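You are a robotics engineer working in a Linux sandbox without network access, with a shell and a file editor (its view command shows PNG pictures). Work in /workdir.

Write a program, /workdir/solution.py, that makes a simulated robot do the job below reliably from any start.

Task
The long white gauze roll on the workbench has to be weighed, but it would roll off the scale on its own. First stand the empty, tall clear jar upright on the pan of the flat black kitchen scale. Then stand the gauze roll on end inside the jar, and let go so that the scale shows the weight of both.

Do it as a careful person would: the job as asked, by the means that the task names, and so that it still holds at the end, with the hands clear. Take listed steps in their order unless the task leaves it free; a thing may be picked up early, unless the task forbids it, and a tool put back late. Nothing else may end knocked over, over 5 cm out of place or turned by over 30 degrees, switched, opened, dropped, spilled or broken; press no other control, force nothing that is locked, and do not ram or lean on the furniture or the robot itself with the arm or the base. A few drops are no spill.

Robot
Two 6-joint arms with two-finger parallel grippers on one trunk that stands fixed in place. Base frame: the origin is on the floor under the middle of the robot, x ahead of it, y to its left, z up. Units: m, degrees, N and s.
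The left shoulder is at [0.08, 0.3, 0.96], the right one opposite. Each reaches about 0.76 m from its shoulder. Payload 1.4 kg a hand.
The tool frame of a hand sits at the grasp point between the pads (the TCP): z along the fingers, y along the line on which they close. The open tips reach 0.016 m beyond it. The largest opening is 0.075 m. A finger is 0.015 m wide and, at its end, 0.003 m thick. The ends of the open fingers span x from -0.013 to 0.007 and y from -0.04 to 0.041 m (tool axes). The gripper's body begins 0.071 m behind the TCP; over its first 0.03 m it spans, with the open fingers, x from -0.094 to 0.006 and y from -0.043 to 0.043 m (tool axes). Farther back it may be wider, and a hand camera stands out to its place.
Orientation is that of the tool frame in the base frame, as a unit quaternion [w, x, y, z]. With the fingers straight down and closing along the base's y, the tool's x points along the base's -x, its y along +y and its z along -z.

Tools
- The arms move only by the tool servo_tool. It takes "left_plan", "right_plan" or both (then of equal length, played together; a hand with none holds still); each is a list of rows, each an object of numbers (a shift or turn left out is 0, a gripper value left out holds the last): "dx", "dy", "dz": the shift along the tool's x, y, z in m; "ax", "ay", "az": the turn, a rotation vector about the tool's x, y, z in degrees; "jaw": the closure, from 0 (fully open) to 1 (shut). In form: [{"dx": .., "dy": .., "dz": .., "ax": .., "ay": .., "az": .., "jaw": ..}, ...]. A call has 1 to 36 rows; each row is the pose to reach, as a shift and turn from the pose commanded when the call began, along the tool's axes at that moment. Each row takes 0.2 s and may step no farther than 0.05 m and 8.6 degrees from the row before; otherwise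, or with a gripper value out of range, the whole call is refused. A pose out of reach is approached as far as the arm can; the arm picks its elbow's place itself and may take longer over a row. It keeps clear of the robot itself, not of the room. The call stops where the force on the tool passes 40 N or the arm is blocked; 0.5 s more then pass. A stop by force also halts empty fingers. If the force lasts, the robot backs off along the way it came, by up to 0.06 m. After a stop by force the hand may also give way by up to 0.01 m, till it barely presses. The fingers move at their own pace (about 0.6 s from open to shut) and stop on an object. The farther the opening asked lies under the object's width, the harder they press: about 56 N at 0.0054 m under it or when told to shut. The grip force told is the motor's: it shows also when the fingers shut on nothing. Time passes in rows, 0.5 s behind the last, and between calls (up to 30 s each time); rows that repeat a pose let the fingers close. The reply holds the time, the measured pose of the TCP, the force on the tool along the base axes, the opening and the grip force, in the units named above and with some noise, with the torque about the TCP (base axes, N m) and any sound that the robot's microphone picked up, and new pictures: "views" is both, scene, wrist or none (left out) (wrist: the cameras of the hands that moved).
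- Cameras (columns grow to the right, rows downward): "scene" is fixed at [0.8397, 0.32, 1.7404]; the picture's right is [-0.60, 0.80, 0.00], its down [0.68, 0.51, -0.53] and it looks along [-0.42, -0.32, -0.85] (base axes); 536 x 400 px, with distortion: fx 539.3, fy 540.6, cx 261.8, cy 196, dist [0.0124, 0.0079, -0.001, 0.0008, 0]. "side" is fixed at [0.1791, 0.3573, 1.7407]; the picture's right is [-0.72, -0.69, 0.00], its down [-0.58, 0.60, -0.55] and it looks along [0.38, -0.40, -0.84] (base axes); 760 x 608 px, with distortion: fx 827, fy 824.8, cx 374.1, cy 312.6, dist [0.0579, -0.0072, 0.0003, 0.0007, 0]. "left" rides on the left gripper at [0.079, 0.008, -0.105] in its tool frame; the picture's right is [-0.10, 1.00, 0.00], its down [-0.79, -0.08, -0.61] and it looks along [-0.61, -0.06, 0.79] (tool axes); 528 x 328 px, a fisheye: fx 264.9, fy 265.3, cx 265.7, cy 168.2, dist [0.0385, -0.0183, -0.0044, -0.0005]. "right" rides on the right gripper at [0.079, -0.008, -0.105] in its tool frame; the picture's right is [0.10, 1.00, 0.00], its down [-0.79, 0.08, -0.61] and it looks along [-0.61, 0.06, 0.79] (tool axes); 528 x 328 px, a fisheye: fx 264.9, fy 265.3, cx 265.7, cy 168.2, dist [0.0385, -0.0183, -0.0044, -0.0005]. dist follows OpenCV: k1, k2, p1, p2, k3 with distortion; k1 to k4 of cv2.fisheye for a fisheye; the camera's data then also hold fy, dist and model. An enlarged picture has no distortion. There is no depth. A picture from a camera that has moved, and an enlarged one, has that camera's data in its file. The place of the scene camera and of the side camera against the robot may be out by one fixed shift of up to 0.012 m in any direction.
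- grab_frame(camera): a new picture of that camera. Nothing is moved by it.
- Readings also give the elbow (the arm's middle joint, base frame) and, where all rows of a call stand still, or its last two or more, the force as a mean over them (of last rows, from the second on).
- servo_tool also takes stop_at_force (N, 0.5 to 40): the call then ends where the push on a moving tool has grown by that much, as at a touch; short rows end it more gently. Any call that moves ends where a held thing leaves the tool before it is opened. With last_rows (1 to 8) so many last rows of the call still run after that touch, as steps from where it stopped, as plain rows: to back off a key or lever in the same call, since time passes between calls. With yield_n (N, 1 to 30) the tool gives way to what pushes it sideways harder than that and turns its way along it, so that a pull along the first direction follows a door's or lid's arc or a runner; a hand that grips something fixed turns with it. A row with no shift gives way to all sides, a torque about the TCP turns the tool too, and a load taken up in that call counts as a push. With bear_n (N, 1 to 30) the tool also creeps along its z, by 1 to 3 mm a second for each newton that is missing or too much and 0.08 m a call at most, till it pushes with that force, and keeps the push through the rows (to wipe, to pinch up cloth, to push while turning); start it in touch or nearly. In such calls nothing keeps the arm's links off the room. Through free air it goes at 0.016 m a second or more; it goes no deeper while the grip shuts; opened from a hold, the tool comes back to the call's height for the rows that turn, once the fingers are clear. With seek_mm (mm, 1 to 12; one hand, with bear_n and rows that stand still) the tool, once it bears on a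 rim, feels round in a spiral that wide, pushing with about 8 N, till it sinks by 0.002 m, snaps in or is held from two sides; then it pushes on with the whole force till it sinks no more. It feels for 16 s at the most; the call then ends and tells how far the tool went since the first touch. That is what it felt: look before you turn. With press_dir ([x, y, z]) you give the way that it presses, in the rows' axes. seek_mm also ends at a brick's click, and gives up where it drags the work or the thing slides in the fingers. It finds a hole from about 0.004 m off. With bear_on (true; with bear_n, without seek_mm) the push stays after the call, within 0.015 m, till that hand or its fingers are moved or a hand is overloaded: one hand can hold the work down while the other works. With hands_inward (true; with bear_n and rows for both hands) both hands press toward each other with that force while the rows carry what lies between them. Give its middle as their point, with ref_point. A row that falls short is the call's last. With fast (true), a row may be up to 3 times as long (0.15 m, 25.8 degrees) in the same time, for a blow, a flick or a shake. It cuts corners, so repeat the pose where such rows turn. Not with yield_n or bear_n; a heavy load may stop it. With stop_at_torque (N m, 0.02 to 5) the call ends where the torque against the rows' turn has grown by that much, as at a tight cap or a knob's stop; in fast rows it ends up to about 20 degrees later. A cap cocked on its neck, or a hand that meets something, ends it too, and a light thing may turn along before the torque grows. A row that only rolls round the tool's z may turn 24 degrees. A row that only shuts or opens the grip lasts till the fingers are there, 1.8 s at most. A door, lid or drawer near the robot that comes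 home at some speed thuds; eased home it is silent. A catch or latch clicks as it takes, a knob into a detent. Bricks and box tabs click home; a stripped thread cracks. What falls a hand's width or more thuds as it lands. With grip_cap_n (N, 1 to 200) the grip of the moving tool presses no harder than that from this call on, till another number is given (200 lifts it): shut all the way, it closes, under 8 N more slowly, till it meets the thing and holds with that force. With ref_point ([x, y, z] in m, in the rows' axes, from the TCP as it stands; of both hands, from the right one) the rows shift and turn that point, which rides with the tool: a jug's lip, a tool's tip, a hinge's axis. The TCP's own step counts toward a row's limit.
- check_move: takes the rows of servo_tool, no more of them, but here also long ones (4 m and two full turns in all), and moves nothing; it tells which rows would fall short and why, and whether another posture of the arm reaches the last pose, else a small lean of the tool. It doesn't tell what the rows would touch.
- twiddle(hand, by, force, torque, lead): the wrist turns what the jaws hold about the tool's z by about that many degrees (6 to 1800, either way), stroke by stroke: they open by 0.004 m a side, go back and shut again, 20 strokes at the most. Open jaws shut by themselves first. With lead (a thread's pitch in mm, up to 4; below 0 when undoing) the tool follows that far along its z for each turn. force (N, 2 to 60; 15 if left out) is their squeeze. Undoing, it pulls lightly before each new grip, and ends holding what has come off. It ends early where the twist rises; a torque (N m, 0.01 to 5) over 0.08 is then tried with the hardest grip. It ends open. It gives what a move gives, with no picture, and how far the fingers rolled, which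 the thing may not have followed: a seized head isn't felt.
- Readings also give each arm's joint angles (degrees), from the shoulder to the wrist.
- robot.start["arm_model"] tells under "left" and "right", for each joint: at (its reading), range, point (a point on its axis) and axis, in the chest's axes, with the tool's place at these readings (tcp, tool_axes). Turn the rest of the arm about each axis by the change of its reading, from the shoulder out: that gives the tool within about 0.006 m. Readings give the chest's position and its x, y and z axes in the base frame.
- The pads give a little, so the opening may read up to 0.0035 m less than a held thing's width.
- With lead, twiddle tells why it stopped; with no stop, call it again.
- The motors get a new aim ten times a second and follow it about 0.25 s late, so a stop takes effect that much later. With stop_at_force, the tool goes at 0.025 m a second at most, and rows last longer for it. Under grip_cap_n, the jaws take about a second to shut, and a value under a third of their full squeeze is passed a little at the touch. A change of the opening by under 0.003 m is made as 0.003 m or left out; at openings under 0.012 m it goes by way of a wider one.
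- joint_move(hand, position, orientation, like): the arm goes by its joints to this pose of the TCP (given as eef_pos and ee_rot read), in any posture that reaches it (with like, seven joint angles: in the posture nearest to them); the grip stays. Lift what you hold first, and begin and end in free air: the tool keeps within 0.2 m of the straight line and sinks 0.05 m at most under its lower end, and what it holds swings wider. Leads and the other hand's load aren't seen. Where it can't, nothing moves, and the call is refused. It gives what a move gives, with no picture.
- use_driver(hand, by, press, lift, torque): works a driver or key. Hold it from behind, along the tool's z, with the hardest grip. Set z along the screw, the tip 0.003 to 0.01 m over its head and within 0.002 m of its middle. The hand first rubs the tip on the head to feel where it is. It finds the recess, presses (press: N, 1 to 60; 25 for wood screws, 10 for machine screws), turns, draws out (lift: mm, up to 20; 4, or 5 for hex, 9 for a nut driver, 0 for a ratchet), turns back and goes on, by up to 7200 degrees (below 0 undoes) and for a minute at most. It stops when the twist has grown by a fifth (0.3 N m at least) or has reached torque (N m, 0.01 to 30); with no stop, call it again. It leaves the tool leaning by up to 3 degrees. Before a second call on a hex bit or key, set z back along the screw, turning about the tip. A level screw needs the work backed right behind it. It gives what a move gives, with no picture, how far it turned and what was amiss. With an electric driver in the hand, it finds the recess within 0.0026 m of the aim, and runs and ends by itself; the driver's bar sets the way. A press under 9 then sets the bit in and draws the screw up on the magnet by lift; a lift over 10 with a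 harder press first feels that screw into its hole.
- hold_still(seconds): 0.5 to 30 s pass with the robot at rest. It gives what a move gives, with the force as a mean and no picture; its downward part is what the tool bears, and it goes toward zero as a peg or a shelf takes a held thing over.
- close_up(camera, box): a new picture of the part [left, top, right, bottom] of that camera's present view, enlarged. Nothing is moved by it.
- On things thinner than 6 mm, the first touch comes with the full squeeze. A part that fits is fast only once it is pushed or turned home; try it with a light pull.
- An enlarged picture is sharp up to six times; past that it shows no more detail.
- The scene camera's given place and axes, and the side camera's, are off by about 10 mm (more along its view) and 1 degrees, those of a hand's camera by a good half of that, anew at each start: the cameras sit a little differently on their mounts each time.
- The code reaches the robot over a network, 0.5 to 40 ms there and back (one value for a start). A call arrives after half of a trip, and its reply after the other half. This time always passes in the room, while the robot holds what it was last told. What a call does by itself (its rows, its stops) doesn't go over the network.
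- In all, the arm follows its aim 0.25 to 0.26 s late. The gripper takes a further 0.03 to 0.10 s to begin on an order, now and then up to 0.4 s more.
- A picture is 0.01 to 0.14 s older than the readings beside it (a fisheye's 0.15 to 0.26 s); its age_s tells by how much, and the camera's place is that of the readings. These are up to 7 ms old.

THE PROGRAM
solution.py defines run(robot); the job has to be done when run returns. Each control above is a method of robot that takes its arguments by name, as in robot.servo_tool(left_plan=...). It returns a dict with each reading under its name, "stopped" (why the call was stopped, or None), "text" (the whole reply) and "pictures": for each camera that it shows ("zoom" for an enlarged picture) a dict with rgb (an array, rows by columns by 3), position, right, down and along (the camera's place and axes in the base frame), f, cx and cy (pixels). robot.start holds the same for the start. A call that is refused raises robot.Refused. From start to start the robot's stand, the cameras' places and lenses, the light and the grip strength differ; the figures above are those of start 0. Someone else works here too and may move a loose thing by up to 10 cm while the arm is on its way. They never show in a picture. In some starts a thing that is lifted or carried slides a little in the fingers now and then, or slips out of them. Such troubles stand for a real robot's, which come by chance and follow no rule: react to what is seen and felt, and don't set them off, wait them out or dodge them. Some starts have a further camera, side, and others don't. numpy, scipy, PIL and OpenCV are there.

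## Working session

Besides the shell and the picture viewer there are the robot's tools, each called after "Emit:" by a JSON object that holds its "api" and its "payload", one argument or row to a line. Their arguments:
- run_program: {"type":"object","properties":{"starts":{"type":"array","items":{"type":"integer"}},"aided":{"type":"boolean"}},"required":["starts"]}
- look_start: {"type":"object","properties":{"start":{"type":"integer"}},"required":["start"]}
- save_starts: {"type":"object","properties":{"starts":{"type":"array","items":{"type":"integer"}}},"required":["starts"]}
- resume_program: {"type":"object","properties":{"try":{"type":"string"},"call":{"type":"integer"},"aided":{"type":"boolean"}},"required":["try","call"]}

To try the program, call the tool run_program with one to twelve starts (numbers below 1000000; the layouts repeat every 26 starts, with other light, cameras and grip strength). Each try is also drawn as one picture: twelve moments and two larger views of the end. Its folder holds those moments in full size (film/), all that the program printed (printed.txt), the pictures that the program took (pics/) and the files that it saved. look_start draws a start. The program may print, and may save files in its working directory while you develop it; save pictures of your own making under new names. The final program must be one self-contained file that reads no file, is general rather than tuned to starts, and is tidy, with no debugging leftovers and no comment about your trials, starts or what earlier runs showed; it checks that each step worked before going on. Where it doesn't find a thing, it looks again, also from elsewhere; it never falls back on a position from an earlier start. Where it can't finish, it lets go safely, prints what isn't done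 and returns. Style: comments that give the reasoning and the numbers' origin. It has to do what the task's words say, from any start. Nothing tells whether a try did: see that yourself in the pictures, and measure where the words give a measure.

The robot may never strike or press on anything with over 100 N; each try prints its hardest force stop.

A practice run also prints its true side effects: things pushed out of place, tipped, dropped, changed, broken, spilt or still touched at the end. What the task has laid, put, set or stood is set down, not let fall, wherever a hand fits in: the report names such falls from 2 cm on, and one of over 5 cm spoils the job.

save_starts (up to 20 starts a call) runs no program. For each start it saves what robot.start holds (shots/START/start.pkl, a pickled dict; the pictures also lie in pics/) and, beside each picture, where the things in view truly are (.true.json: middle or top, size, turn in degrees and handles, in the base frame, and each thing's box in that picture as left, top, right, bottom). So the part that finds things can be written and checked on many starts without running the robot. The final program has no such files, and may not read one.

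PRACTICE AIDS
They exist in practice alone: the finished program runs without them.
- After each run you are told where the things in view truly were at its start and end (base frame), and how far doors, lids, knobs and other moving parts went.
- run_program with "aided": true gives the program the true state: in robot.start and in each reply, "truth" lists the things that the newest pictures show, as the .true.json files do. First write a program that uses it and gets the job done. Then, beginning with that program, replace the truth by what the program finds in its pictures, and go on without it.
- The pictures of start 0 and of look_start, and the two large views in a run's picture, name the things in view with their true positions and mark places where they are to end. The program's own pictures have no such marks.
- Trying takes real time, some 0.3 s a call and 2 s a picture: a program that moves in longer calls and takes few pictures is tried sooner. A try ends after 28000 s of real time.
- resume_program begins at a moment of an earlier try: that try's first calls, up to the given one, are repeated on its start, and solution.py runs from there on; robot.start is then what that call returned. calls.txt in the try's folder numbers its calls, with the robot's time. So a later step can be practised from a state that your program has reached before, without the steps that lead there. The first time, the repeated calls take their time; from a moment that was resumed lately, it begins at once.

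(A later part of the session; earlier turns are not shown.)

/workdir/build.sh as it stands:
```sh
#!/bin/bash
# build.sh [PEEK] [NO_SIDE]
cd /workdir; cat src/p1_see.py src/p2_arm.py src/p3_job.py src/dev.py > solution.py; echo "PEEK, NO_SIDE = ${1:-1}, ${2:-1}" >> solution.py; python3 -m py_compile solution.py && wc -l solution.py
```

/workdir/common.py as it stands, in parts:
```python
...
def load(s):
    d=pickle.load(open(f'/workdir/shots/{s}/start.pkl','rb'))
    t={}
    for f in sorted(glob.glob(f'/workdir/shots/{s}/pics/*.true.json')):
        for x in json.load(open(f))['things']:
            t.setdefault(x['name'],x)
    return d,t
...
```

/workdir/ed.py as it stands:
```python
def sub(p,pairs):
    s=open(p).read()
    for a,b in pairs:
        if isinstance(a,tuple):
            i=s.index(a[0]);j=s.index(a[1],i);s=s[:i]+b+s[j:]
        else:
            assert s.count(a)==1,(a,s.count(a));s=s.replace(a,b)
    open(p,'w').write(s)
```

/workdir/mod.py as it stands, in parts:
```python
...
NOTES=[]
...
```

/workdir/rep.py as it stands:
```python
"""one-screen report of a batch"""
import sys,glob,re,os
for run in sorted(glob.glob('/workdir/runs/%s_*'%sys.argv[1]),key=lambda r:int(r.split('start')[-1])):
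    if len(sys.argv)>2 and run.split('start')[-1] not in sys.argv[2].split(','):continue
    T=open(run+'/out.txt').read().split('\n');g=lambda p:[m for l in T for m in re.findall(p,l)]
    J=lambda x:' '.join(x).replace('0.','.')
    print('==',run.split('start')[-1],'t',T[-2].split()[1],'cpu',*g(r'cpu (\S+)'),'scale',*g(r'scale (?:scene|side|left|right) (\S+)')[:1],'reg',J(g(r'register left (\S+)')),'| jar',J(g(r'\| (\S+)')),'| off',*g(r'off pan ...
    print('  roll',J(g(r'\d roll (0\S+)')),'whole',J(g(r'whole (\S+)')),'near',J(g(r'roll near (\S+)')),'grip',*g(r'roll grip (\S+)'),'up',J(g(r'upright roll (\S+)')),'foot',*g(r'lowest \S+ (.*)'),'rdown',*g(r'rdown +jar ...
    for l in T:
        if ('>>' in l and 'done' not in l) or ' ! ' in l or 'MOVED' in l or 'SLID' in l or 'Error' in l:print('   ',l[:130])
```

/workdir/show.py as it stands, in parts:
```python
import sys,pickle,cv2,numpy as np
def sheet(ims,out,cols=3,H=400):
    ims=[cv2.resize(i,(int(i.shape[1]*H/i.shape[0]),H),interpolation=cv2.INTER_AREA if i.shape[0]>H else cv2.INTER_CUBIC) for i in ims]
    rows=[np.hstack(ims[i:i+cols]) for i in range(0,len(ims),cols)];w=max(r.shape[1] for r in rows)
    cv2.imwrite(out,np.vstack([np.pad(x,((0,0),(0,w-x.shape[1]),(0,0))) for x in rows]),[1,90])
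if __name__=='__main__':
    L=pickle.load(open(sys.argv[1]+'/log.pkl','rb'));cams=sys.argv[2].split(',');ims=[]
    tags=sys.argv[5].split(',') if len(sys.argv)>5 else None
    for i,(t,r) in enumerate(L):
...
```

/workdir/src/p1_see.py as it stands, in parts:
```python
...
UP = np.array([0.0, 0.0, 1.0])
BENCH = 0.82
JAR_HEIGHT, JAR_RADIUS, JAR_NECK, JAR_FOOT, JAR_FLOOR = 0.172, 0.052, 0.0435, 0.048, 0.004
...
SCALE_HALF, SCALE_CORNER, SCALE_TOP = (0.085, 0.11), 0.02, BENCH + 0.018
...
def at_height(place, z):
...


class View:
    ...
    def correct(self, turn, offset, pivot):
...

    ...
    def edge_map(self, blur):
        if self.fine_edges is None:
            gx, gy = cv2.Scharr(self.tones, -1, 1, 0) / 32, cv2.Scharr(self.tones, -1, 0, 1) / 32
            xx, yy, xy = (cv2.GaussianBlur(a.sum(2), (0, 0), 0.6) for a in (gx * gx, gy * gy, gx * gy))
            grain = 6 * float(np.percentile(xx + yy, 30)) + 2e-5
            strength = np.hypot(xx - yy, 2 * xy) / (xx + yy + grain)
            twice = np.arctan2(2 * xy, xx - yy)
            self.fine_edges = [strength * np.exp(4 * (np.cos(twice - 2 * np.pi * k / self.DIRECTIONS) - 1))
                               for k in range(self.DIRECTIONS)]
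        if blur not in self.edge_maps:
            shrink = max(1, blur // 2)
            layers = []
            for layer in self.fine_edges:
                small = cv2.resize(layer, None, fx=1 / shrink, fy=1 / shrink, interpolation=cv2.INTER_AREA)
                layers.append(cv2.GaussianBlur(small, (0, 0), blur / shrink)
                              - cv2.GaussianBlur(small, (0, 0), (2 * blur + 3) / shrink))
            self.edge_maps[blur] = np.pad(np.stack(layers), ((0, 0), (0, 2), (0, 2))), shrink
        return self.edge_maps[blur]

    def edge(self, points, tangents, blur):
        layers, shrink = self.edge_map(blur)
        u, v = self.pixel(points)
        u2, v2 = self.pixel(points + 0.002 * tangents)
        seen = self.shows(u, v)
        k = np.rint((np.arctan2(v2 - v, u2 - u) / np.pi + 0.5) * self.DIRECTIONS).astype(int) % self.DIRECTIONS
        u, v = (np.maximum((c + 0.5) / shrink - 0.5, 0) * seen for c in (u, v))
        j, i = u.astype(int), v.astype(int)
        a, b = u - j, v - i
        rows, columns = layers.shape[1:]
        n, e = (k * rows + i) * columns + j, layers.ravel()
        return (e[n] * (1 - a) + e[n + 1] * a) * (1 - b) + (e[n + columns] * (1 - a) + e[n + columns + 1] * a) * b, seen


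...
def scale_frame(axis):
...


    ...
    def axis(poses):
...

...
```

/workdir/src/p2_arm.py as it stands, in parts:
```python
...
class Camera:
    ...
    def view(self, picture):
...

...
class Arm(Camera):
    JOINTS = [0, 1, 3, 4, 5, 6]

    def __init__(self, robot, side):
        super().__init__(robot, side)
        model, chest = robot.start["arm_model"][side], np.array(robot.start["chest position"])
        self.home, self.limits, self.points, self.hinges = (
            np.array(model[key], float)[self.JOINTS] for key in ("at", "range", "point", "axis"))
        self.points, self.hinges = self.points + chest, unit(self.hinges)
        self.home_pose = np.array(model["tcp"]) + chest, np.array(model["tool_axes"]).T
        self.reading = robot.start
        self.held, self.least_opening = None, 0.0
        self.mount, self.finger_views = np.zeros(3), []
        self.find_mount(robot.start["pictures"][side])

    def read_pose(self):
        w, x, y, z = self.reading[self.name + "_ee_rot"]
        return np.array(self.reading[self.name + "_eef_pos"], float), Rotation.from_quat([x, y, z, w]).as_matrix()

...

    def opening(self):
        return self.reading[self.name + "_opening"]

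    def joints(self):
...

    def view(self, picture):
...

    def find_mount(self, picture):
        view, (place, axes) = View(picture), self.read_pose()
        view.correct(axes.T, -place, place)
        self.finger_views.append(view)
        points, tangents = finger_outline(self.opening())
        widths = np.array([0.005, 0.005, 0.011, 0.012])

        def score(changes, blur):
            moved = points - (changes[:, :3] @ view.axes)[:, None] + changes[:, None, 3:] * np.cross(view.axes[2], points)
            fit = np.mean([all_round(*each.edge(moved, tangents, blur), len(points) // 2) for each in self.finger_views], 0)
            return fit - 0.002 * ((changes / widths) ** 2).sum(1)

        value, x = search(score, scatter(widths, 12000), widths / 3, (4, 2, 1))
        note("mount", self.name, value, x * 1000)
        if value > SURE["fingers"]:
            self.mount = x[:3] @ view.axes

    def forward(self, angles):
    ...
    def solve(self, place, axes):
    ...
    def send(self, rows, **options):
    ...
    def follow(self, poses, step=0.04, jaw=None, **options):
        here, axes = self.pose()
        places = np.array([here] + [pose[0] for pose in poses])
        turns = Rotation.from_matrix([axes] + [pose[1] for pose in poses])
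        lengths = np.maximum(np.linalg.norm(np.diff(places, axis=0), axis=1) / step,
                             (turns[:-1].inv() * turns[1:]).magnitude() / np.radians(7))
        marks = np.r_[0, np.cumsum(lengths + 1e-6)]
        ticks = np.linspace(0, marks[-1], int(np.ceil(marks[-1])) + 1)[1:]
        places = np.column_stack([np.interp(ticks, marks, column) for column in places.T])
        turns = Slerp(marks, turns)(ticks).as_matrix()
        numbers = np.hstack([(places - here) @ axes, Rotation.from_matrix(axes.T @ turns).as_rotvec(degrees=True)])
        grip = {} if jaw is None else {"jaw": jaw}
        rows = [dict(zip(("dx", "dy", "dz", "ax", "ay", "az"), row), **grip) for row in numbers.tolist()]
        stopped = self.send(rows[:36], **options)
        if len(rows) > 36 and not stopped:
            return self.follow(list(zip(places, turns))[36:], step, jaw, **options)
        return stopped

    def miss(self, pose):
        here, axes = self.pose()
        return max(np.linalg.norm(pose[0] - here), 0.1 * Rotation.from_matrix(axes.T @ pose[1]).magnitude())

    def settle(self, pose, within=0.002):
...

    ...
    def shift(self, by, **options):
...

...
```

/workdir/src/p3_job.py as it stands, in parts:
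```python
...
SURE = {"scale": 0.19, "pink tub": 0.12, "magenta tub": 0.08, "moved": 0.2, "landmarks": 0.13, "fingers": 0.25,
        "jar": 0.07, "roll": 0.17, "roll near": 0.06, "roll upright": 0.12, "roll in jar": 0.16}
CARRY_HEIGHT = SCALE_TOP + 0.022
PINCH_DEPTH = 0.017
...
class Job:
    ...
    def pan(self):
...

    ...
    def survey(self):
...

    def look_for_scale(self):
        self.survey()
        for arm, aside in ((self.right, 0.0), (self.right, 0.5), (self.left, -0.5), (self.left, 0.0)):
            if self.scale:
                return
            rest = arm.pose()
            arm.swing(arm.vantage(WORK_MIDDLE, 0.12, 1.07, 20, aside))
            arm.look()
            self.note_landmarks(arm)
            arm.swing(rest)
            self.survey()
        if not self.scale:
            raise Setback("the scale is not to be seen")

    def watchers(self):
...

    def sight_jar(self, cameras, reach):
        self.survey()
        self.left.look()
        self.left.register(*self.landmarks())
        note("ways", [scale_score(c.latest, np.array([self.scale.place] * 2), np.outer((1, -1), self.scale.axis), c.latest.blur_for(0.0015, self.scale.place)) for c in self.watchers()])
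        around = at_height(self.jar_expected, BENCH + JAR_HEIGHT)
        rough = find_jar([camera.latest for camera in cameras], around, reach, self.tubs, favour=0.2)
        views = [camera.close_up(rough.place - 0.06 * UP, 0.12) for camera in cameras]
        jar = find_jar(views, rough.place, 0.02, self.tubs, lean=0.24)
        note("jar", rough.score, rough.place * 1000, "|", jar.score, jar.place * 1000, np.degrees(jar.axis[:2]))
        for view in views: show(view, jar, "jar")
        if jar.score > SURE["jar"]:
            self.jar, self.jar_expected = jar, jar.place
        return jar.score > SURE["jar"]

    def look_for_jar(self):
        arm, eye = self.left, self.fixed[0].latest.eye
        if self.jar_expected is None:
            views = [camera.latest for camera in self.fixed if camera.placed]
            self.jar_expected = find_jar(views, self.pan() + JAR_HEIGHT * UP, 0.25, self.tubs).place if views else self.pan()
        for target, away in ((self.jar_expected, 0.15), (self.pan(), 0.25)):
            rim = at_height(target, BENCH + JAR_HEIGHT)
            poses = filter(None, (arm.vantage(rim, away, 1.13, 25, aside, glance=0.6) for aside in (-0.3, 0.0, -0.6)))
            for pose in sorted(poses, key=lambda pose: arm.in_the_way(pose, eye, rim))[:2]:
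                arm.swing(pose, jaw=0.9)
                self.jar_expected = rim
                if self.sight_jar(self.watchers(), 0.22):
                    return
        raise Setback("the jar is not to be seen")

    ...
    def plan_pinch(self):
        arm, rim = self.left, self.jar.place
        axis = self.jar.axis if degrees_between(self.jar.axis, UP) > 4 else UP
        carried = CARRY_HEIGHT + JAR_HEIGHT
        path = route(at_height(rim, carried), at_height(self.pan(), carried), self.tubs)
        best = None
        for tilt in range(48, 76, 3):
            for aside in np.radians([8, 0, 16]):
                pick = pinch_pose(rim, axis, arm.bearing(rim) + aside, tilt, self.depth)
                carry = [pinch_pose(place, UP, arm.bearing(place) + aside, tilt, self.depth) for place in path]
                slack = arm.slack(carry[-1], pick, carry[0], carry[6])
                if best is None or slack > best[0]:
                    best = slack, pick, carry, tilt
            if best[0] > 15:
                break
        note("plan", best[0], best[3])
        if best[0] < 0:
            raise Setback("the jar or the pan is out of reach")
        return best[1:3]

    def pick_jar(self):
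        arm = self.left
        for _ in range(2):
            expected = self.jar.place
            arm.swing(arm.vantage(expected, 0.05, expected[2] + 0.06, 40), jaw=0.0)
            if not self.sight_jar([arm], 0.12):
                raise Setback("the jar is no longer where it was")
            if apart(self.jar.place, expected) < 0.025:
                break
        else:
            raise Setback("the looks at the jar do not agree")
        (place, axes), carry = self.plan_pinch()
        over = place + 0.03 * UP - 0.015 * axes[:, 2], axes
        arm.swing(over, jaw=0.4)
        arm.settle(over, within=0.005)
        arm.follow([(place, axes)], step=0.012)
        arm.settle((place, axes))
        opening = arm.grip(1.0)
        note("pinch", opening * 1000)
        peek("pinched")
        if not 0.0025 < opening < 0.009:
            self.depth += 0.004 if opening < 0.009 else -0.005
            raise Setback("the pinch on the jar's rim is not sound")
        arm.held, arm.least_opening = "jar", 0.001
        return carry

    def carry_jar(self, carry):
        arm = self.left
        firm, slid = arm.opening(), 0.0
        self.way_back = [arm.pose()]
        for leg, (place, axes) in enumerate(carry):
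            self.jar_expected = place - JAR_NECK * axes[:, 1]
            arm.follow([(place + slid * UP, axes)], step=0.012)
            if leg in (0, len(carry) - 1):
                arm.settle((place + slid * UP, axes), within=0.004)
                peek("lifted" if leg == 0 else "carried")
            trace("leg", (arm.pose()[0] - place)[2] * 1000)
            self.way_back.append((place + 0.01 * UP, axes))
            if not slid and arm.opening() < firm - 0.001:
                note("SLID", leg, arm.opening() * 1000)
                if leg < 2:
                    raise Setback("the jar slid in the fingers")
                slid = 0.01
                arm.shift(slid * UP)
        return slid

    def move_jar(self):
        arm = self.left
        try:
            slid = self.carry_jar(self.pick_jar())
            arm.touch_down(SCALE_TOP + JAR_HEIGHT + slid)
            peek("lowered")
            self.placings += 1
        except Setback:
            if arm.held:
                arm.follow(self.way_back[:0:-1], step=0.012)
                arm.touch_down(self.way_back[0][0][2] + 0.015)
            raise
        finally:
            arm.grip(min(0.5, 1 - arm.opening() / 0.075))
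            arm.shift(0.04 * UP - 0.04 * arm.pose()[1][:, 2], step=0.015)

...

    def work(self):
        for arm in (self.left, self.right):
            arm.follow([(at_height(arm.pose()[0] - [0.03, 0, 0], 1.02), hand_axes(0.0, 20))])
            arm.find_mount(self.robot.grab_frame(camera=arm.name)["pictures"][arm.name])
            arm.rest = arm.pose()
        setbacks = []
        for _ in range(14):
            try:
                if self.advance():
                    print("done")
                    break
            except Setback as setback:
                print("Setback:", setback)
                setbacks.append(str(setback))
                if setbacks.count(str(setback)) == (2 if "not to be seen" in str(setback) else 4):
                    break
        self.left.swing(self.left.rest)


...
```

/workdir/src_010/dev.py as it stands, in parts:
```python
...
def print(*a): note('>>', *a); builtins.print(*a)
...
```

```bash
cd /workdir && cat > replay.py <<'E'
from mod import *
import time,resource,cProfile,pstats
L,F=pickle.load(open(sys.argv[1]+'/log.pkl','rb'));del F
class Rp:
    class Refused(Exception):pass
    def __init__(s):s.start=dict(L[0][2]);s.start['pictures']={k:v for k,v in s.start['pictures'].items() if k!='side'};s.i=1
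    def __getattr__(s,n):
        def call(**kw):
            for j in range(s.i,len(L)):
                if L[j][0]==n and L[j][1].get('camera')==kw.get('camera') and ('left_plan' in kw)==('left_plan' in L[j][1]):
                    if n=='servo_tool' and any(l[0]!='servo_tool' for l in L[s.i:j]):return L[s.i-1][2] if L[s.i-1][0]==n else s.last
                    s.i=j+1
                    if n=='servo_tool':s.last=L[j][2]
                    return L[j][2]
            raise SystemExit
        return call
print('base MB',resource.getrusage(0).ru_maxrss//1024,[p['rgb'].shape for l in L if l[0]=='close_up' for p in l[2]['pictures'].values()][:3])
pr=cProfile.Profile();t=time.process_time();w=time.time()
try:pr.runcall(run,Rp())
except SystemExit:pass
print('cpu %.0f wall %.0f peak MB'%(time.process_time()-t,time.time()-w),resource.getrusage(0).ru_maxrss//1024)
st=pstats.Stats(pr).stats
for k,v in sorted(st.items(),key=lambda x:-x[1][3])[2:24]:print('%s %.1f'%(k[2],v[3]),end=' | ')
print([' '.join('%.2f'%x for x in n[2:3] if np.ndim(x)==0) for n in NOTES if n[0] in('register','scale','mount')],[round(float(n[1]),2) for n in NOTES if n[0] in('jar','upright roll','roll whole','roll near')])
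E
python3 replay.py runs/011_start2
python3 - <<'E'
from ed import sub
sub('src/p1_see.py',[
(("            self.fine_edges = [strength","    def edge(self"),'''            self.fine_edges = [(255 * strength * np.exp(4 * (np.cos(twice - 2 * np.pi * k / self.DIRECTIONS) - 1))
                                ).round().astype(np.uint8) for k in range(self.DIRECTIONS)]
        if blur not in self.edge_maps:
            shrink = max(1, blur // 2)
            layers = []
            for layer in self.fine_edges:
                small = cv2.resize(np.float32(layer), None, fx=1 / shrink, fy=1 / shrink, interpolation=cv2.INTER_AREA)
                lines = (cv2.GaussianBlur(small, (0, 0), blur / shrink)
                         - cv2.GaussianBlur(small, (0, 0), (2 * blur + 3) / shrink))
                layers.append(np.pad(16 * lines, (0, 2)).astype(np.int16))
            self.edge_maps[blur] = np.stack(layers), shrink
        return self.edge_maps[blur]

'''),
("        return (e[n] * (1 - a) + e[n + 1] * a) * (1 - b) + (e[n + columns] * (1 - a) + e[n + columns + 1] * a) * b, seen",
"        upper, lower = (e[m] * (1 - a) + e[m + 1] * a for m in (n, n + columns))\n        return (upper * (1 - b) + lower * b) / (16 * 255), seen"),
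("        a, b = u - j, v - i\n","        a, b = u % 1, v % 1\n"),
])
sub('src/p2_arm.py',[
("        self.mount, self.finger_views = np.zeros(3), []\n        self.find_mount(robot.start[\"pictures\"][side])\n",
 "        self.mount, self.lead = np.zeros(3), np.zeros(6)\n        self.rest = self.pose()\n"),
(("    def find_mount","        points, tangents = finger_outline"),'''    def find_mount(self):
        views = []
        for reading, pictures in ((self.robot.start, self.robot.start), (self.reading, self.robot.grab_frame(camera=self.name))):
            view, (place, axes) = View(pictures["pictures"][self.name]), self.read_pose(reading)
            view.correct(axes.T, -place, place)
            views.append(view)
'''),
("for each in self.finger_views]","for each in views]"),
(("    def read_pose","    def opening"),'''    def read_pose(self, reading):
        w, x, y, z = reading[self.name + "_ee_rot"]
        return np.array(reading[self.name + "_eef_pos"], float), Rotation.from_quat([x, y, z, w]).as_matrix()

    def pose(self):
        place, axes = self.read_pose(self.reading)
        return place + self.offset, self.turn @ axes

    def pivot(self):
        return self.read_pose(self.reading)[0]

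'''),
("    JOINTS = [0, 1, 3, 4, 5, 6]\n","    JOINTS = [0, 1, 3, 4, 5, 6]\n    PLAY = np.array([0.2, 0.6, 0.6, 0.1, 0.2, 0.2])\n"),
("        stopped = self.send(rows[:36], **options)\n",'''        before, asked = self.joints(), self.joint_turns((places[:36][-1], turns[:36][-1]))
        stopped = self.send(rows[:36], **options)
        moved = self.joints() - before
        self.lead = np.where(np.abs(moved) > 0.3, np.sign(moved) * self.PLAY,
                             np.clip(self.lead + asked - moved, -self.PLAY, self.PLAY))
'''),
("    def miss(self, pose):",'''    def joint_turns(self, pose):
        start, goal = self.solve(*self.pose()), self.solve(*pose)
        return np.zeros(6) if start is None or goal is None else goal - start

    def creep(self, pose):
        turns = self.joint_turns(pose)
        more = np.where(np.abs(turns) > 0.2, np.sign(turns) * self.PLAY - self.lead, 0)
        (here, axes), (there, turned) = (self.forward(self.joints() + extra)[:2] for extra in (0, more))
        self.follow([(place + there - here, turned @ axes.T @ way) for place, way in (self.pose(), pose)], step=0.012)

    def miss(self, pose):'''),
])
sub('src/p3_job.py',[
("            arm.find_mount(self.robot.grab_frame(camera=arm.name)[\"pictures\"][arm.name])\n","            arm.find_mount()\n"),
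("CARRY_HEIGHT = SCALE_TOP + 0.022","CARRY_HEIGHT = SCALE_TOP + 0.014"),
("        carried = CARRY_HEIGHT + JAR_HEIGHT\n",'''        foot = rim - JAR_HEIGHT * axis
        on_scale = (np.abs(scale_frame(self.scale.axis) @ (foot - self.scale.place)) < SCALE_HALF).all()
        lowest = foot[2] - JAR_FOOT * np.hypot(*axis[:2])
        carried = lowest + CARRY_HEIGHT - (SCALE_TOP if on_scale and axis is UP else BENCH) + JAR_HEIGHT
'''),
("            arm.follow([(place + slid * UP, axes)], step=0.012)\n            if leg in (0, len(carry) - 1):\n                arm.settle((place + slid * UP, axes), within=0.004)\n",
'''            pose = place + slid * UP, axes
            arm.creep(pose)
            if leg in (0, len(carry) - 1):
                for _ in range(3):
                    if arm.miss(pose) > 0.003:
                        arm.creep(pose)
'''),
("                arm.shift(slid * UP)\n","                arm.creep((place + slid * UP, axes))\n"),
])
E
python3 - <<'E'
# old logs grab the start's finger picture too; nothing else changes in the order of calls
E
python3 replay.py runs/011_start2
```

```text
base MB 113 [(528, 528, 3), (396, 536, 3), (528, 528, 3)]
base MB 114 [(528, 528, 3), (396, 536, 3), (528, 528, 3)]
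Setback: the right hand did not get where it was sent
cpu 33 wall 34 peak MB 285
search 33.0 | advance 32.5 | sight_jar 16.6 | look_for_jar 14.6 | edge 14.4 | move_roll 12.3 | pick_roll 12.2 | roll_score 11.8 | climb 10.5 | look_for_roll 10.3 | find_lying_roll 10.3 | score 10.2 | survey 9.7 | note_landmarks 9.7 | <lambda> 9.3 | find_scale 8.5 | <lambda> 8.2 | scale_score 8.1 | find_jar 8.0 | score 7.8 | fits 7.7 | jar_score 7.6 | ['0.35', '0.35', '0.28', '0.29', '0.32', '0.27', '0.29', '0.25', '0.28', '0.30', '0.31'] [0.17, 0.11, 0.13, 0.28, 0.19, 0.16, 0.12]Traceback (most recent call last):
  File "<string>", line 845, in move_jar
  File "<string>", line 830, in carry_jar
  File "<string>", line 593, in settle
mod.Setback: the left hand did not get where it was sent

During handling of the above exception, another exception occurred:

Traceback (most recent call last):
  File "/workdir/replay.py", line 19, in <module>
    try:pr.runcall(run,Rp())
        ~~~~~~~~~~^^^^^^^^^^
  File "<string>", line 1082, in run
  File "<string>", line 1070, in work
  File "<string>", line 1055, in advance
  File "<string>", line 851, in move_jar
  File "<string>", line 574, in follow
  File "scipy/spatial/transform/_rotation.pyx", line 3764, in scipy.spatial.transform._rotation.Slerp.__init__
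ValueError: `rotations` must be a sequence of at least 2 rotations.
```

```bash
cd /workdir && cut -c1-130 runs/011_start20/out.txt | sed -n '1,36p' | grep -v views; cut -c1-130 runs/011_start34/out.txt | sed -n '3p;9,13p'; ls runs/011_start20/pics runs/011_start34/pics | tr '\n' ' '
```

```text
  1   0.0   ## clear jar [596 160 906] -147
  1   0.0   ## gauze roll [523 -227 833] -80
  1   0.0   ## kitchen scale pan [603 -19.0 838] 133
  1   0.0   ## pink tub [519 83 872] -147
  1   0.0 mount left 0.39 [1.3 -2.7 -2.7 -0.38]
  1   0.0 mount right 0.39 [6.3 -1.9 4.2 -7.3]
  3   2.1 mount left 0.38 [1.1 -2.8 -2.5 -0.93]
  5   4.0 mount right 0.36 [6.2 -1.5 3.9 -8.9]
  6   4.0 scale scene 0.29 [579 -15.8 817] [-0.72 -0.69 0.00]
  6   4.0 pink tub 0.38 [485 84 925]
  6   4.0 magenta tub 0.47 [735 154 975]
  8   8.4 scale scene 0.29 [587 -6.1 838] [-0.72 -0.69 0.00]
  8   8.4 pink tub 0.37 [485 84 925]
  8   8.4 magenta tub 0.47 [734 154 975]
  9   8.4 register left 0.19 [1.1 2.0 -0.20] [-40 13.4 -7.2]
  9   8.4 ways [[0.06 0.05] [0.29 0.19]]
 11   8.4 jar 0.13 [316 55 1012] | 0.09 [308 54 988] [14.6 7.1]
 11   8.4 jar off pan [250 188] 16.4
 13  13.8 scale scene 0.30 [586 -6.0 838] [-0.72 -0.69 0.00]
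 13  13.8 pink tub 0.37 [485 84 925]
 13  13.8 magenta tub 0.47 [734 154 975]
 14  13.8 register left 0.25 [0.99 -0.56 0.49] [2.4 4.0 0.99]
 14  13.8 ways [[0.06 0.04] [0.30 0.19]]
 15  13.8 jar 0.07 [365 115 986] | 0.06 [377 119 1001] [-13.1 12.9]
 17  20.2 >> Setback: the jar is no longer where it was
 19  21.8 scale scene 0.29 [586 -6.1 838] [-0.72 -0.69 0.00]
 19  21.8 pink tub 0.37 [485 84 925]
 19  21.8 magenta tub 0.47 [734 154 975]
 20  21.8 register left 0.23 [-0.41 -0.16 -0.82] [-8.2 -4.6 -0.23]
 20  21.8 ways [[0.07 0.07] [0.29 0.19]]
  1   0.0   ## kitchen scale pan [613 -30 838] 136
  6   4.0 scale scene 0.17 [639 -51 855] [-0.69 -0.73 0.00]
  8   7.7 scale right 0.33 [631 5.8 826] [-0.66 -0.75 0.00]
  8   7.7 pink tub 0.30 [516 89 925]
  8   7.7 magenta tub 0.32 [758 176 975]
 10  10.8 register scene 0.17 [1.4 0.97 1.5] [-13.1 23 -0.50]
runs/011_start20/pics: 000_left.json 000_left.png 000_right.json 000_right.png 000_scene.json 000_scene.png 000_side.json 000_side.png 002_left.json 002_left.png 004_right.json 004_right.png 005_scene.json 005_scene.png 007_scene.json 007_scene.png 008_left.json 008_left.png 009_zoom.json 009_zoom.png 010_zoom.json 010_zoom.png 013_scene.json 013_scene.png 014_left.json 014_left.png 015_zoom.json 015_zoom.png 020_scene.json 020_scene.png 021_left.json 021_left.png 022_zoom.json 022_zoom.png 023_zoom.json 023_zoom.png  runs/011_start34/pics: 000_left.json 000_left.png 000_right.json 000_right.png 000_scene.json 000_scene.png 000_side.json 000_side.png 002_left.json 002_left.png 004_right.json 004_right.png 005_scene.json 005_scene.png 007_right.json 007_right.png 010_scene.json 010_scene.png 
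```

```bash
cd /workdir && grep views runs/011_start20/out.txt | head -3; python3 - <<'E'
import cv2
from show import sheet
r='runs/011_start20/pics/'
sheet([cv2.imread(r+n+'.png') for n in('005_scene','007_scene','008_left','010_zoom')]+[cv2.imread('runs/011_start34/pics/%s_scene.png'%n) for n in('000','005')],'v/a.jpg',3,380)
E
```

```text
  6   4.0    jar views [0.13]
  9   8.4    jar views [0.00 0.13]
 11   8.4    jar views [0.01 0.09]
```

View /workdir/v/a.jpg

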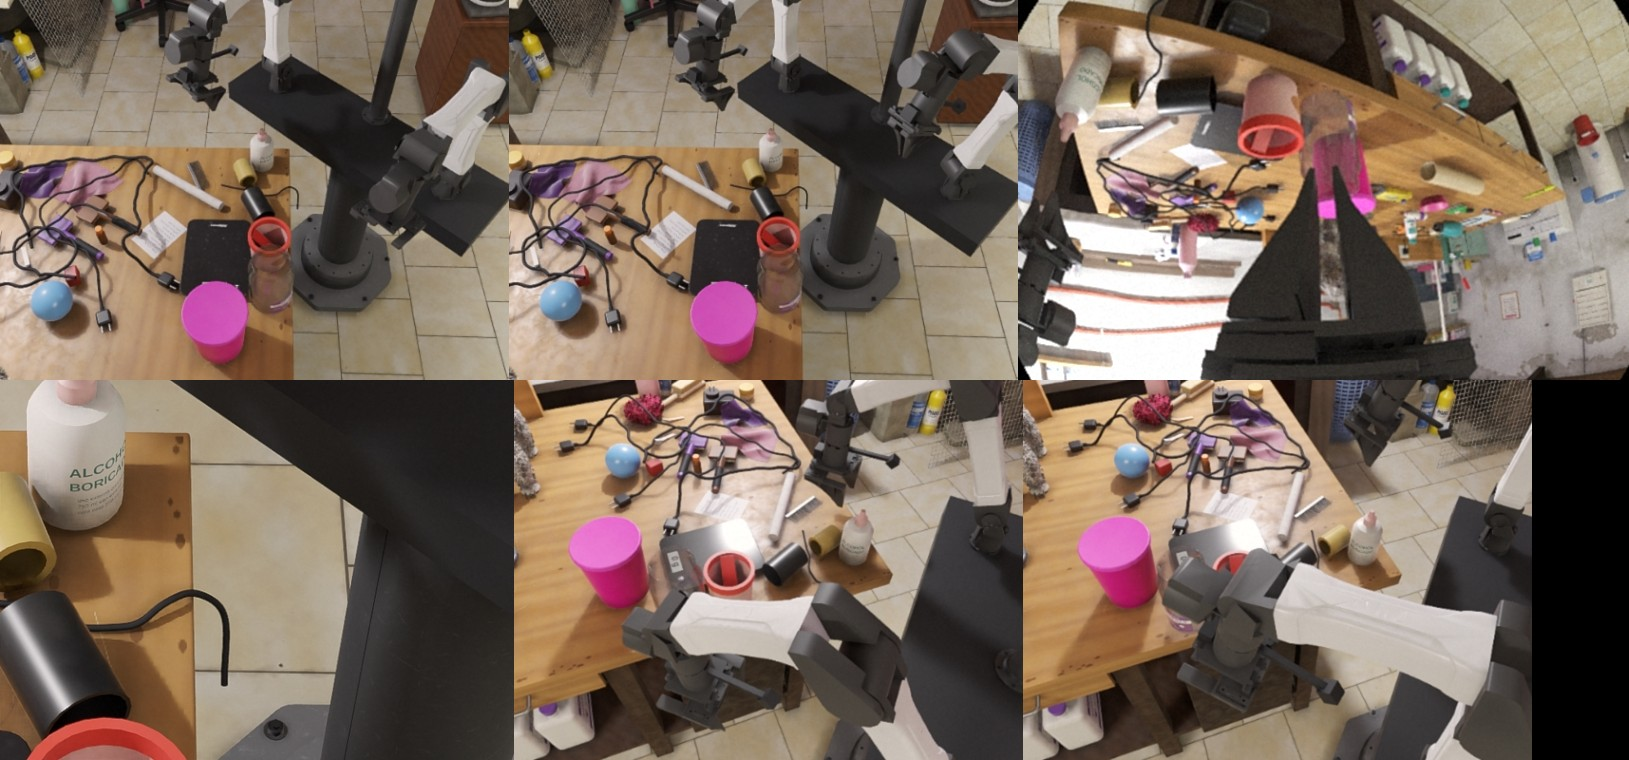

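```bash
cd /workdir && python3 - <<'E'
from ed import sub
sub('src/p3_job.py',[
('"jar": 0.07,','"jar": 0.105, "jar near": 0.08,'),
("    def sight_jar(self, cameras, reach):","    def sight_jar(self, cameras, reach, enough=SURE[\"jar\"]):"),
('''        if jar.score > SURE["jar"]:
            self.jar, self.jar_expected = jar, jar.place
        return jar.score > SURE["jar"]''','''        if jar.score > enough:
            self.jar, self.jar_expected = jar, jar.place
        return jar.score > enough'''),
("self.sight_jar([arm], 0.12):","self.sight_jar([arm], 0.12, SURE[\"jar near\"]):"),
(("        if self.jar_expected is None:\n","            rim = at_height(target"),'''        looks = [] if self.jar_expected is None else [(self.jar_expected, 0.15)]
        for target, away in looks + [(self.pan(), 0.25)]:
'''),
("self.sight_jar(self.watchers(), 0.22)","self.sight_jar(self.watchers(), 0.25)"),
("        self.way_back = [arm.pose()]\n","        self.way_back = [(arm.pose()[0] + 0.02 * UP, arm.pose()[1])]\n"),
("self.way_back[:0:-1], step=0.012","self.way_back[::-1], step=0.012"),
("self.way_back[0][0][2] + 0.015)","self.way_back[0][0][2] - 0.005)"),
("    def work(self):\n","    def work(self):\n        self.survey()\n"),
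('''    def look_for_scale(self):
        self.survey()
''','''    def look_for_scale(self):
        self.survey()
'''),
])
E
./build.sh 1 1
```

```text
1163 solution.py
```

Emit:
{"api": "run_program", "payload": {
  "starts": [4,11,20,34],
  "aided": true
}}

```text
start 4: the program ran to its end; ended at 130 s after 120 calls; force stops 0; side effects: none; picture: runs/012_start4/film.png
truly, at the start (base frame, m): clear jar middle [0.596, 0.112, 0.906], turned -149.0 degrees; kitchen scale pan top [0.598, -0.067, 0.838], turned 131.0 degrees; gauze roll middle [0.512, -0.273, 0.833], turned -81.0 degrees; steel comb middle [0.456, -0.286, 0.823], turned -114.0 degrees; tape roll middle [0.371, -0.183, 0.845], turned -119.0 degrees; alcohol bottle middle [0.302, -0.181, 0.894], turned 176.0 degrees; thin flex middle [0.359, -0.102, 0.812]; dryer nozzle middle [0.435, -0.076, 0.849], turned -112.0 degrees; old receipt middle [0.662, -0.222, 0.82], its own corners [[0.601, -0.178, 0.82], [0.603, -0.268, 0.82], [0.723, -0.266, 0.82], [0.721, -0.176, 0.82]], 100% lying open; pink tub middle [0.517, 0.038, 0.872], turned -149.0 degrees; red spatula middle [0.519, 0.035, 0.874], turned -149.0 degrees; kitchen scale middle [0.611, -0.055, 0.829], turned 131.0 degrees; black flex middle [0.707, -0.435, 0.853]; pin brush middle [0.722, -0.341, 0.836], turned -74.0 degrees; kitchen scale tare button middle [0.64, 0.043, 0.839], slid to -0.0 (shut 0.0, open 0.002); mauve rag middle [0.701, -0.501, 0.827], its own corners [[0.615, -0.431, 0.824], [0.64, -0.595, 0.821], [0.79, -0.543, 0.824], [0.768, -0.423, 0.823]], 81% lying open
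truly, at the end (base frame, m): clear jar middle [0.715, -0.182, 0.917], turned 177.0 degrees; kitchen scale pan top [0.598, -0.067, 0.838], turned 131.0 degrees; gauze roll middle [0.512, -0.273, 0.833], turned -81.0 degrees; alcohol bottle middle [0.302, -0.181, 0.894], turned 176.0 degrees; tape roll middle [0.371, -0.183, 0.845], turned -119.0 degrees; steel comb middle [0.456, -0.286, 0.823], turned -114.0 degrees; thin flex middle [0.359, -0.102, 0.812]; dryer nozzle middle [0.435, -0.076, 0.849], turned -112.0 degrees; red spatula middle [0.519, 0.035, 0.874], turned -149.0 degrees; pink tub middle [0.517, 0.038, 0.872], turned -149.0 degrees; old receipt middle [0.662, -0.222, 0.82], its own corners [[0.601, -0.178, 0.82], [0.603, -0.268, 0.82], [0.723, -0.266, 0.82], [0.721, -0.176, 0.82]], 100% lying open; kitchen scale middle [0.611, -0.055, 0.829], turned 131.0 degrees; black flex middle [0.706, -0.437, 0.852]; pin brush middle [0.722, -0.341, 0.836], turned -74.0 degrees; kitchen scale tare button middle [0.64, 0.043, 0.839], slid to -0.0 (shut 0.0, open 0.002); mauve rag middle [0.701, -0.501, 0.827], its own corners [[0.615, -0.431, 0.824], [0.64, -0.595, 0.821], [0.79, -0.543, 0.824], [0.769, -0.423, 0.823]], 82% lying open
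truly, parts that move: kitchen scale tare button slides from 0 (shut) to 2 (open) mm: -0 at the start, -0 to -0 on the way, -0 at the end
Setback: the jar slid in the fingers
Setback: the jar is not to be seen
Setback: the jar is not to be seen

start 11: the program ran to its end; ended at 108 s after 98 calls; force stops 0; side effects: none; picture: runs/012_start11/film.png
truly, at the start (base frame, m): clear jar middle [0.53, 0.229, 0.906], turned -140.0 degrees; kitchen scale pan top [0.56, 0.053, 0.838], turned 140.0 degrees; gauze roll middle [0.508, -0.164, 0.833], turned -72.0 degrees; steel comb middle [0.455, -0.186, 0.823], turned -105.0 degrees; tape roll middle [0.354, -0.097, 0.845], turned -110.0 degrees; pink tub middle [0.464, 0.144, 0.872], turned -140.0 degrees; alcohol bottle middle [0.286, -0.106, 0.894], turned -175.0 degrees; red spatula middle [0.466, 0.142, 0.874], turned -139.0 degrees; thin flex middle [0.33, -0.02, 0.812]; dryer nozzle middle [0.401, 0.018, 0.849], turned -103.0 degrees; kitchen scale tare button middle [0.584, 0.168, 0.839], slid to -0.0 (shut 0.0, open 0.002); black flex middle [0.727, -0.293, 0.853]; old receipt middle [0.648, -0.09, 0.82], its own corners [[0.581, -0.056, 0.82], [0.597, -0.145, 0.82], [0.715, -0.123, 0.82], [0.699, -0.035, 0.82]], 100% lying open; black transformer middle [0.446, 0.08, 0.662], turned -130.0 degrees; mauve rag middle [0.731, -0.359, 0.827], its own corners [[0.635, -0.304, 0.824], [0.685, -0.461, 0.821], [0.825, -0.387, 0.824], [0.784, -0.271, 0.823]], 81% lying open; pin brush middle [0.726, -0.198, 0.836], turned -65.0 degrees
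truly, at the end (base frame, m): clear jar middle [0.554, 0.06, 0.924], turned -152.0 degrees; kitchen scale pan top [0.56, 0.053, 0.838], turned 140.0 degrees; gauze roll middle [0.557, 0.065, 0.96], turned 55.0 degrees; steel comb middle [0.455, -0.186, 0.823], turned -105.0 degrees; alcohol bottle middle [0.286, -0.106, 0.894], turned -175.0 degrees; tape roll middle [0.354, -0.097, 0.845], turned -110.0 degrees; red spatula middle [0.466, 0.142, 0.874], turned -139.0 degrees; pink tub middle [0.464, 0.144, 0.872], turned -140.0 degrees; thin flex middle [0.33, -0.02, 0.812]; dryer nozzle middle [0.401, 0.018, 0.849], turned -103.0 degrees; kitchen scale tare button middle [0.585, 0.168, 0.839], slid to -0.0 (shut 0.0, open 0.002); black flex middle [0.724, -0.296, 0.851]; old receipt middle [0.648, -0.09, 0.82], its own corners [[0.581, -0.056, 0.82], [0.597, -0.145, 0.82], [0.715, -0.123, 0.82], [0.699, -0.035, 0.82]], 100% lying open; mauve rag middle [0.731, -0.359, 0.827], its own corners [[0.634, -0.305, 0.824], [0.685, -0.462, 0.821], [0.825, -0.387, 0.824], [0.784, -0.271, 0.823]], 82% lying open; pin brush middle [0.726, -0.198, 0.836], turned -65.0 degrees; kitchen scale middle [0.572, 0.067, 0.829], turned 140.0 degrees
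truly, parts that move: kitchen scale tare button slides from 0 (shut) to 2 (open) mm: -0 at the start, -0 to -0 on the way, -0 at the end
done

start 20: the program ran to its end; ended at 108 s after 99 calls; force stops 0; side effects: none; picture: runs/012_start20/film.png
truly, at the start (base frame, m): clear jar middle [0.596, 0.16, 0.906], turned -147.0 degrees; kitchen scale pan top [0.603, -0.019, 0.838], turned 133.0 degrees; gauze roll middle [0.523, -0.227, 0.833], turned -80.0 degrees; steel comb middle [0.468, -0.242, 0.823], turned -112.0 degrees; tape roll middle [0.379, -0.141, 0.845], turned -118.0 degrees; alcohol bottle middle [0.311, -0.141, 0.894], turned 178.0 degrees; pink tub middle [0.519, 0.083, 0.872], turned -147.0 degrees; red spatula middle [0.521, 0.081, 0.874], turned -147.0 degrees; thin flex middle [0.365, -0.061, 0.812]; dryer nozzle middle [0.44, -0.033, 0.849], turned -111.0 degrees; old receipt middle [0.671, -0.172, 0.82], its own corners [[0.609, -0.13, 0.82], [0.614, -0.22, 0.82], [0.733, -0.214, 0.82], [0.729, -0.124, 0.82]], 100% lying open; kitchen scale tare button middle [0.642, 0.092, 0.839], slid to -0.0 (shut 0.0, open 0.002); black flex middle [0.723, -0.384, 0.853]; pin brush middle [0.735, -0.289, 0.836], turned -72.0 degrees; mauve rag middle [0.718, -0.45, 0.827], its own corners [[0.63, -0.382, 0.824], [0.66, -0.545, 0.821], [0.808, -0.49, 0.824], [0.783, -0.37, 0.823]], 81% lying open; black transformer middle [0.493, 0.023, 0.662], turned -137.0 degrees
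truly, at the end (base frame, m): clear jar middle [0.605, -0.006, 0.924], turned -159.0 degrees; kitchen scale pan top [0.603, -0.019, 0.838], turned 132.0 degrees; gauze roll middle [0.604, -0.005, 0.96], turned 30.0 degrees; steel comb middle [0.468, -0.242, 0.823], turned -112.0 degrees; tape roll middle [0.379, -0.141, 0.845], turned -118.0 degrees; alcohol bottle middle [0.311, -0.141, 0.894], turned 178.0 degrees; red spatula middle [0.521, 0.081, 0.874], turned -147.0 degrees; pink tub middle [0.519, 0.083, 0.872], turned -147.0 degrees; dryer nozzle middle [0.44, -0.033, 0.849], turned -111.0 degrees; thin flex middle [0.365, -0.061, 0.812]; kitchen scale tare button middle [0.643, 0.091, 0.839], slid to -0.0 (shut 0.0, open 0.002); old receipt middle [0.671, -0.172, 0.82], its own corners [[0.609, -0.13, 0.82], [0.614, -0.22, 0.82], [0.733, -0.214, 0.82], [0.729, -0.124, 0.82]], 100% lying open; black flex middle [0.72, -0.386, 0.851]; magenta tub middle [0.756, 0.149, 0.898], turned -137.0 degrees; pin brush middle [0.735, -0.289, 0.836], turned -72.0 degrees; mauve rag middle [0.718, -0.45, 0.827], its own corners [[0.63, -0.382, 0.824], [0.66, -0.545, 0.821], [0.808, -0.49, 0.824], [0.783, -0.369, 0.823]], 81% lying open
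truly, parts that move: kitchen scale tare button slides from 0 (shut) to 2 (open) mm: -0 at the start, -0 to -0 on the way, -0 at the end
done

start 34: the program ran to its end; ended at 327 s after 287 calls; force stops 0; side effects: none; picture: runs/012_start34/film.png
truly, at the start (base frame, m): clear jar middle [0.597, 0.148, 0.906], turned -144.0 degrees; kitchen scale pan top [0.613, -0.03, 0.838], turned 136.0 degrees; gauze roll middle [0.543, -0.241, 0.833], turned -77.0 degrees; steel comb middle [0.488, -0.259, 0.823], turned -109.0 degrees; tape roll middle [0.395, -0.162, 0.845], turned -115.0 degrees; alcohol bottle middle [0.327, -0.166, 0.894], turned -179.0 degrees; thin flex middle [0.377, -0.083, 0.812]; dryer nozzle middle [0.451, -0.051, 0.849], turned -108.0 degrees; pink tub middle [0.524, 0.069, 0.872], turned -144.0 degrees; red spatula middle [0.526, 0.067, 0.874], turned -144.0 degrees; old receipt middle [0.689, -0.179, 0.82], its own corners [[0.625, -0.14, 0.82], [0.633, -0.229, 0.82], [0.753, -0.218, 0.82], [0.744, -0.128, 0.82]], 100% lying open; kitchen scale tare button middle [0.646, 0.083, 0.839], slid to -0.0 (shut 0.0, open 0.002); black flex middle [0.75, -0.388, 0.853]; kitchen scale middle [0.625, -0.017, 0.829], turned 136.0 degrees; pin brush middle [0.757, -0.293, 0.836], turned -69.0 degrees; black transformer middle [0.501, 0.007, 0.662], turned -134.0 degrees
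truly, at the end (base frame, m): clear jar middle [0.598, -0.03, 0.924], turned -126.0 degrees; kitchen scale pan top [0.616, -0.031, 0.838], turned 132.0 degrees; gauze roll middle [0.592, -0.019, 0.96], turned 59.0 degrees; alcohol bottle middle [0.327, -0.166, 0.894], turned -179.0 degrees; tape roll middle [0.395, -0.162, 0.845], turned -115.0 degrees; steel comb middle [0.488, -0.259, 0.823], turned -109.0 degrees; thin flex middle [0.377, -0.083, 0.812]; dryer nozzle middle [0.451, -0.051, 0.849], turned -108.0 degrees; red spatula middle [0.526, 0.067, 0.874], turned -144.0 degrees; pink tub middle [0.524, 0.069, 0.872], turned -144.0 degrees; old receipt middle [0.689, -0.179, 0.82], its own corners [[0.625, -0.14, 0.82], [0.633, -0.229, 0.82], [0.753, -0.218, 0.82], [0.744, -0.128, 0.82]], 100% lying open; kitchen scale middle [0.629, -0.019, 0.829], turned 132.0 degrees; kitchen scale tare button middle [0.656, 0.08, 0.839], slid to -0.0 (shut 0.0, open 0.002); magenta tub middle [0.757, 0.146, 0.898], turned -134.0 degrees; black flex middle [0.749, -0.392, 0.851]
truly, parts that move: kitchen scale tare button slides from 0 (shut) to 2 (open) mm: -0 at the start, -0 to -0 on the way, -0 at the end
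Setback: the pinch on the jar's rim is not sound
Setback: the fingers missed the roll
Setback: the jar is no longer on the pan
Setback: the jar is not to be seen
Setback: the jar is not to be seen
```

```bash
cd /workdir; python3 rep.py 012; grep -h "lifted\|carried" runs/012*/out.txt | sed 's/.*## //; s/roll.*foot 81[0-9]//'
```

```text
== 4 t 129.7 cpu 56 scale 0.36 reg .29 .28 .32 .29 .35 .32 .32 .29 .33 .31 .34 .29 | jar .11 .17 .20 .08 .04 .05 .06 .09 .05 .06 .04 .06 | off [-13.2 -21] pinch 5.5 8.2
  roll  whole  near  grip up  foot rdown
     42  41.9 SLID 12 3.8
     72  72.8 SLID 0 6.9
     79  82.5 >> Setback: the jar slid in the fingers
     99 101.2 >> Setback: the jar is not to be seen
    119 123.8 >> Setback: the jar is not to be seen
== 11 t 108.0 cpu 35 scale 0.31 reg .28 .27 .27 .27 .25 | jar .19 .12 .19 .20 .15 | off [7.4 -1.5] pinch 5.3
  roll .32 whole .29 near .14 grip 25 up .29 .26 .31 foot [201 -11.7 9.1] rdown t 92 foot 842 
== 20 t 107.9 cpu 36 scale 0.30 reg .24 .26 .31 .31 .31 | jar .15 .14 .16 .18 .16 | off [7.7 -9.9] pinch 5.3
  roll .36 whole .28 near .19 .18 grip 25 up .33 .34 .32 foot [223 -23 21] rdown t 88 foot 842 
== 34 t 326.9 cpu 118 scale 0.26 reg .22 .29 .35 .30 .30 .26 .27 .28 .30 .20 .21 .22 .26 .19 .16 .18 .19 .20 .23 .20 .17 | jar .14 .16 .19 .20 .11 .10 .11 .09 .10 .12 .10 .07 .08 .08 .06 .12 .12 .09 .05 .05 .06 | off [138 -121] pinch 9.5 6.6 3.5
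  roll .16 .14 .15 whole .25 .24 .26 near .16 .12 .15 .14 .14 grip 0.00 25 25 up .36 .26 foot [182 -12.7 20] rdown t 91 foot 842 
     26  28.9 >> Setback: the pinch on the jar's rim is not sound
     77  80.4   ! servo_tool None [left hand out of reach, approached as far as the arm can: row 5 (row 5: the arm can't take that pos
     81  84.6   ! servo_tool None [left hand out of reach, approached as far as the arm can: row 2 (row 2: the arm is stretched; short
    154 163.0 >> Setback: the fingers missed the roll
    160 169.5   ! servo_tool None [left hand out of reach, approached as far as the arm can: row 3 (row 3: the arm can't take that pos
    202 228.6 >> Setback: the jar is no longer on the pan
    222 246.3 >> Setback: the jar is not to be seen
    286 321.1 >> Setback: the jar is not to be seen
lifted  jar [531 233 940] t 1 foot 853  
carried  jar [566 56 938] t 1 foot 851  [1.9 0.44 0.54 2.4 -0.36 0.54 1.8 -2.9 2.4 1.8 -1.9 -7.6]
lifted  jar [598 161 935] t 1 foot 849  
carried  jar [612 -12.0 934] t 2 foot 846  [-2.6 3.3 2.4 1.1 1.2 -0.01 0.49 0.99 0.09 -1.4 3.1 -1.2]
lifted  jar [609 146 948] t 1 foot 860  
carried  jar [607 -29 935] t 4 foot 845  [8.3 0.15 3.0 -0.45 0.85 -0.45 1.5 -0.15 -2.9 0.15 0.15 0.65]
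lifted  jar [607 -26 927] t 4 foot 837  
carried  jar [611 -34 930] t 4 foot 840  [-2.4 4.7 -3.1 -1.8 6.5 -2.4 -2.2 -2.9 -1.7 -2.1 -1.4 1.1]
lifted  jar [594 115 934] t 1 foot 848  
carried  jar [620 -73 942] t 5 foot 850  [-5.3 7.9 -0.40 3.0 -1.1 3.4 0.60 0.30 -0.10 -3.3 14.1 1.2]
lifted  jar [614 -60 949] t 2 foot 862  
```

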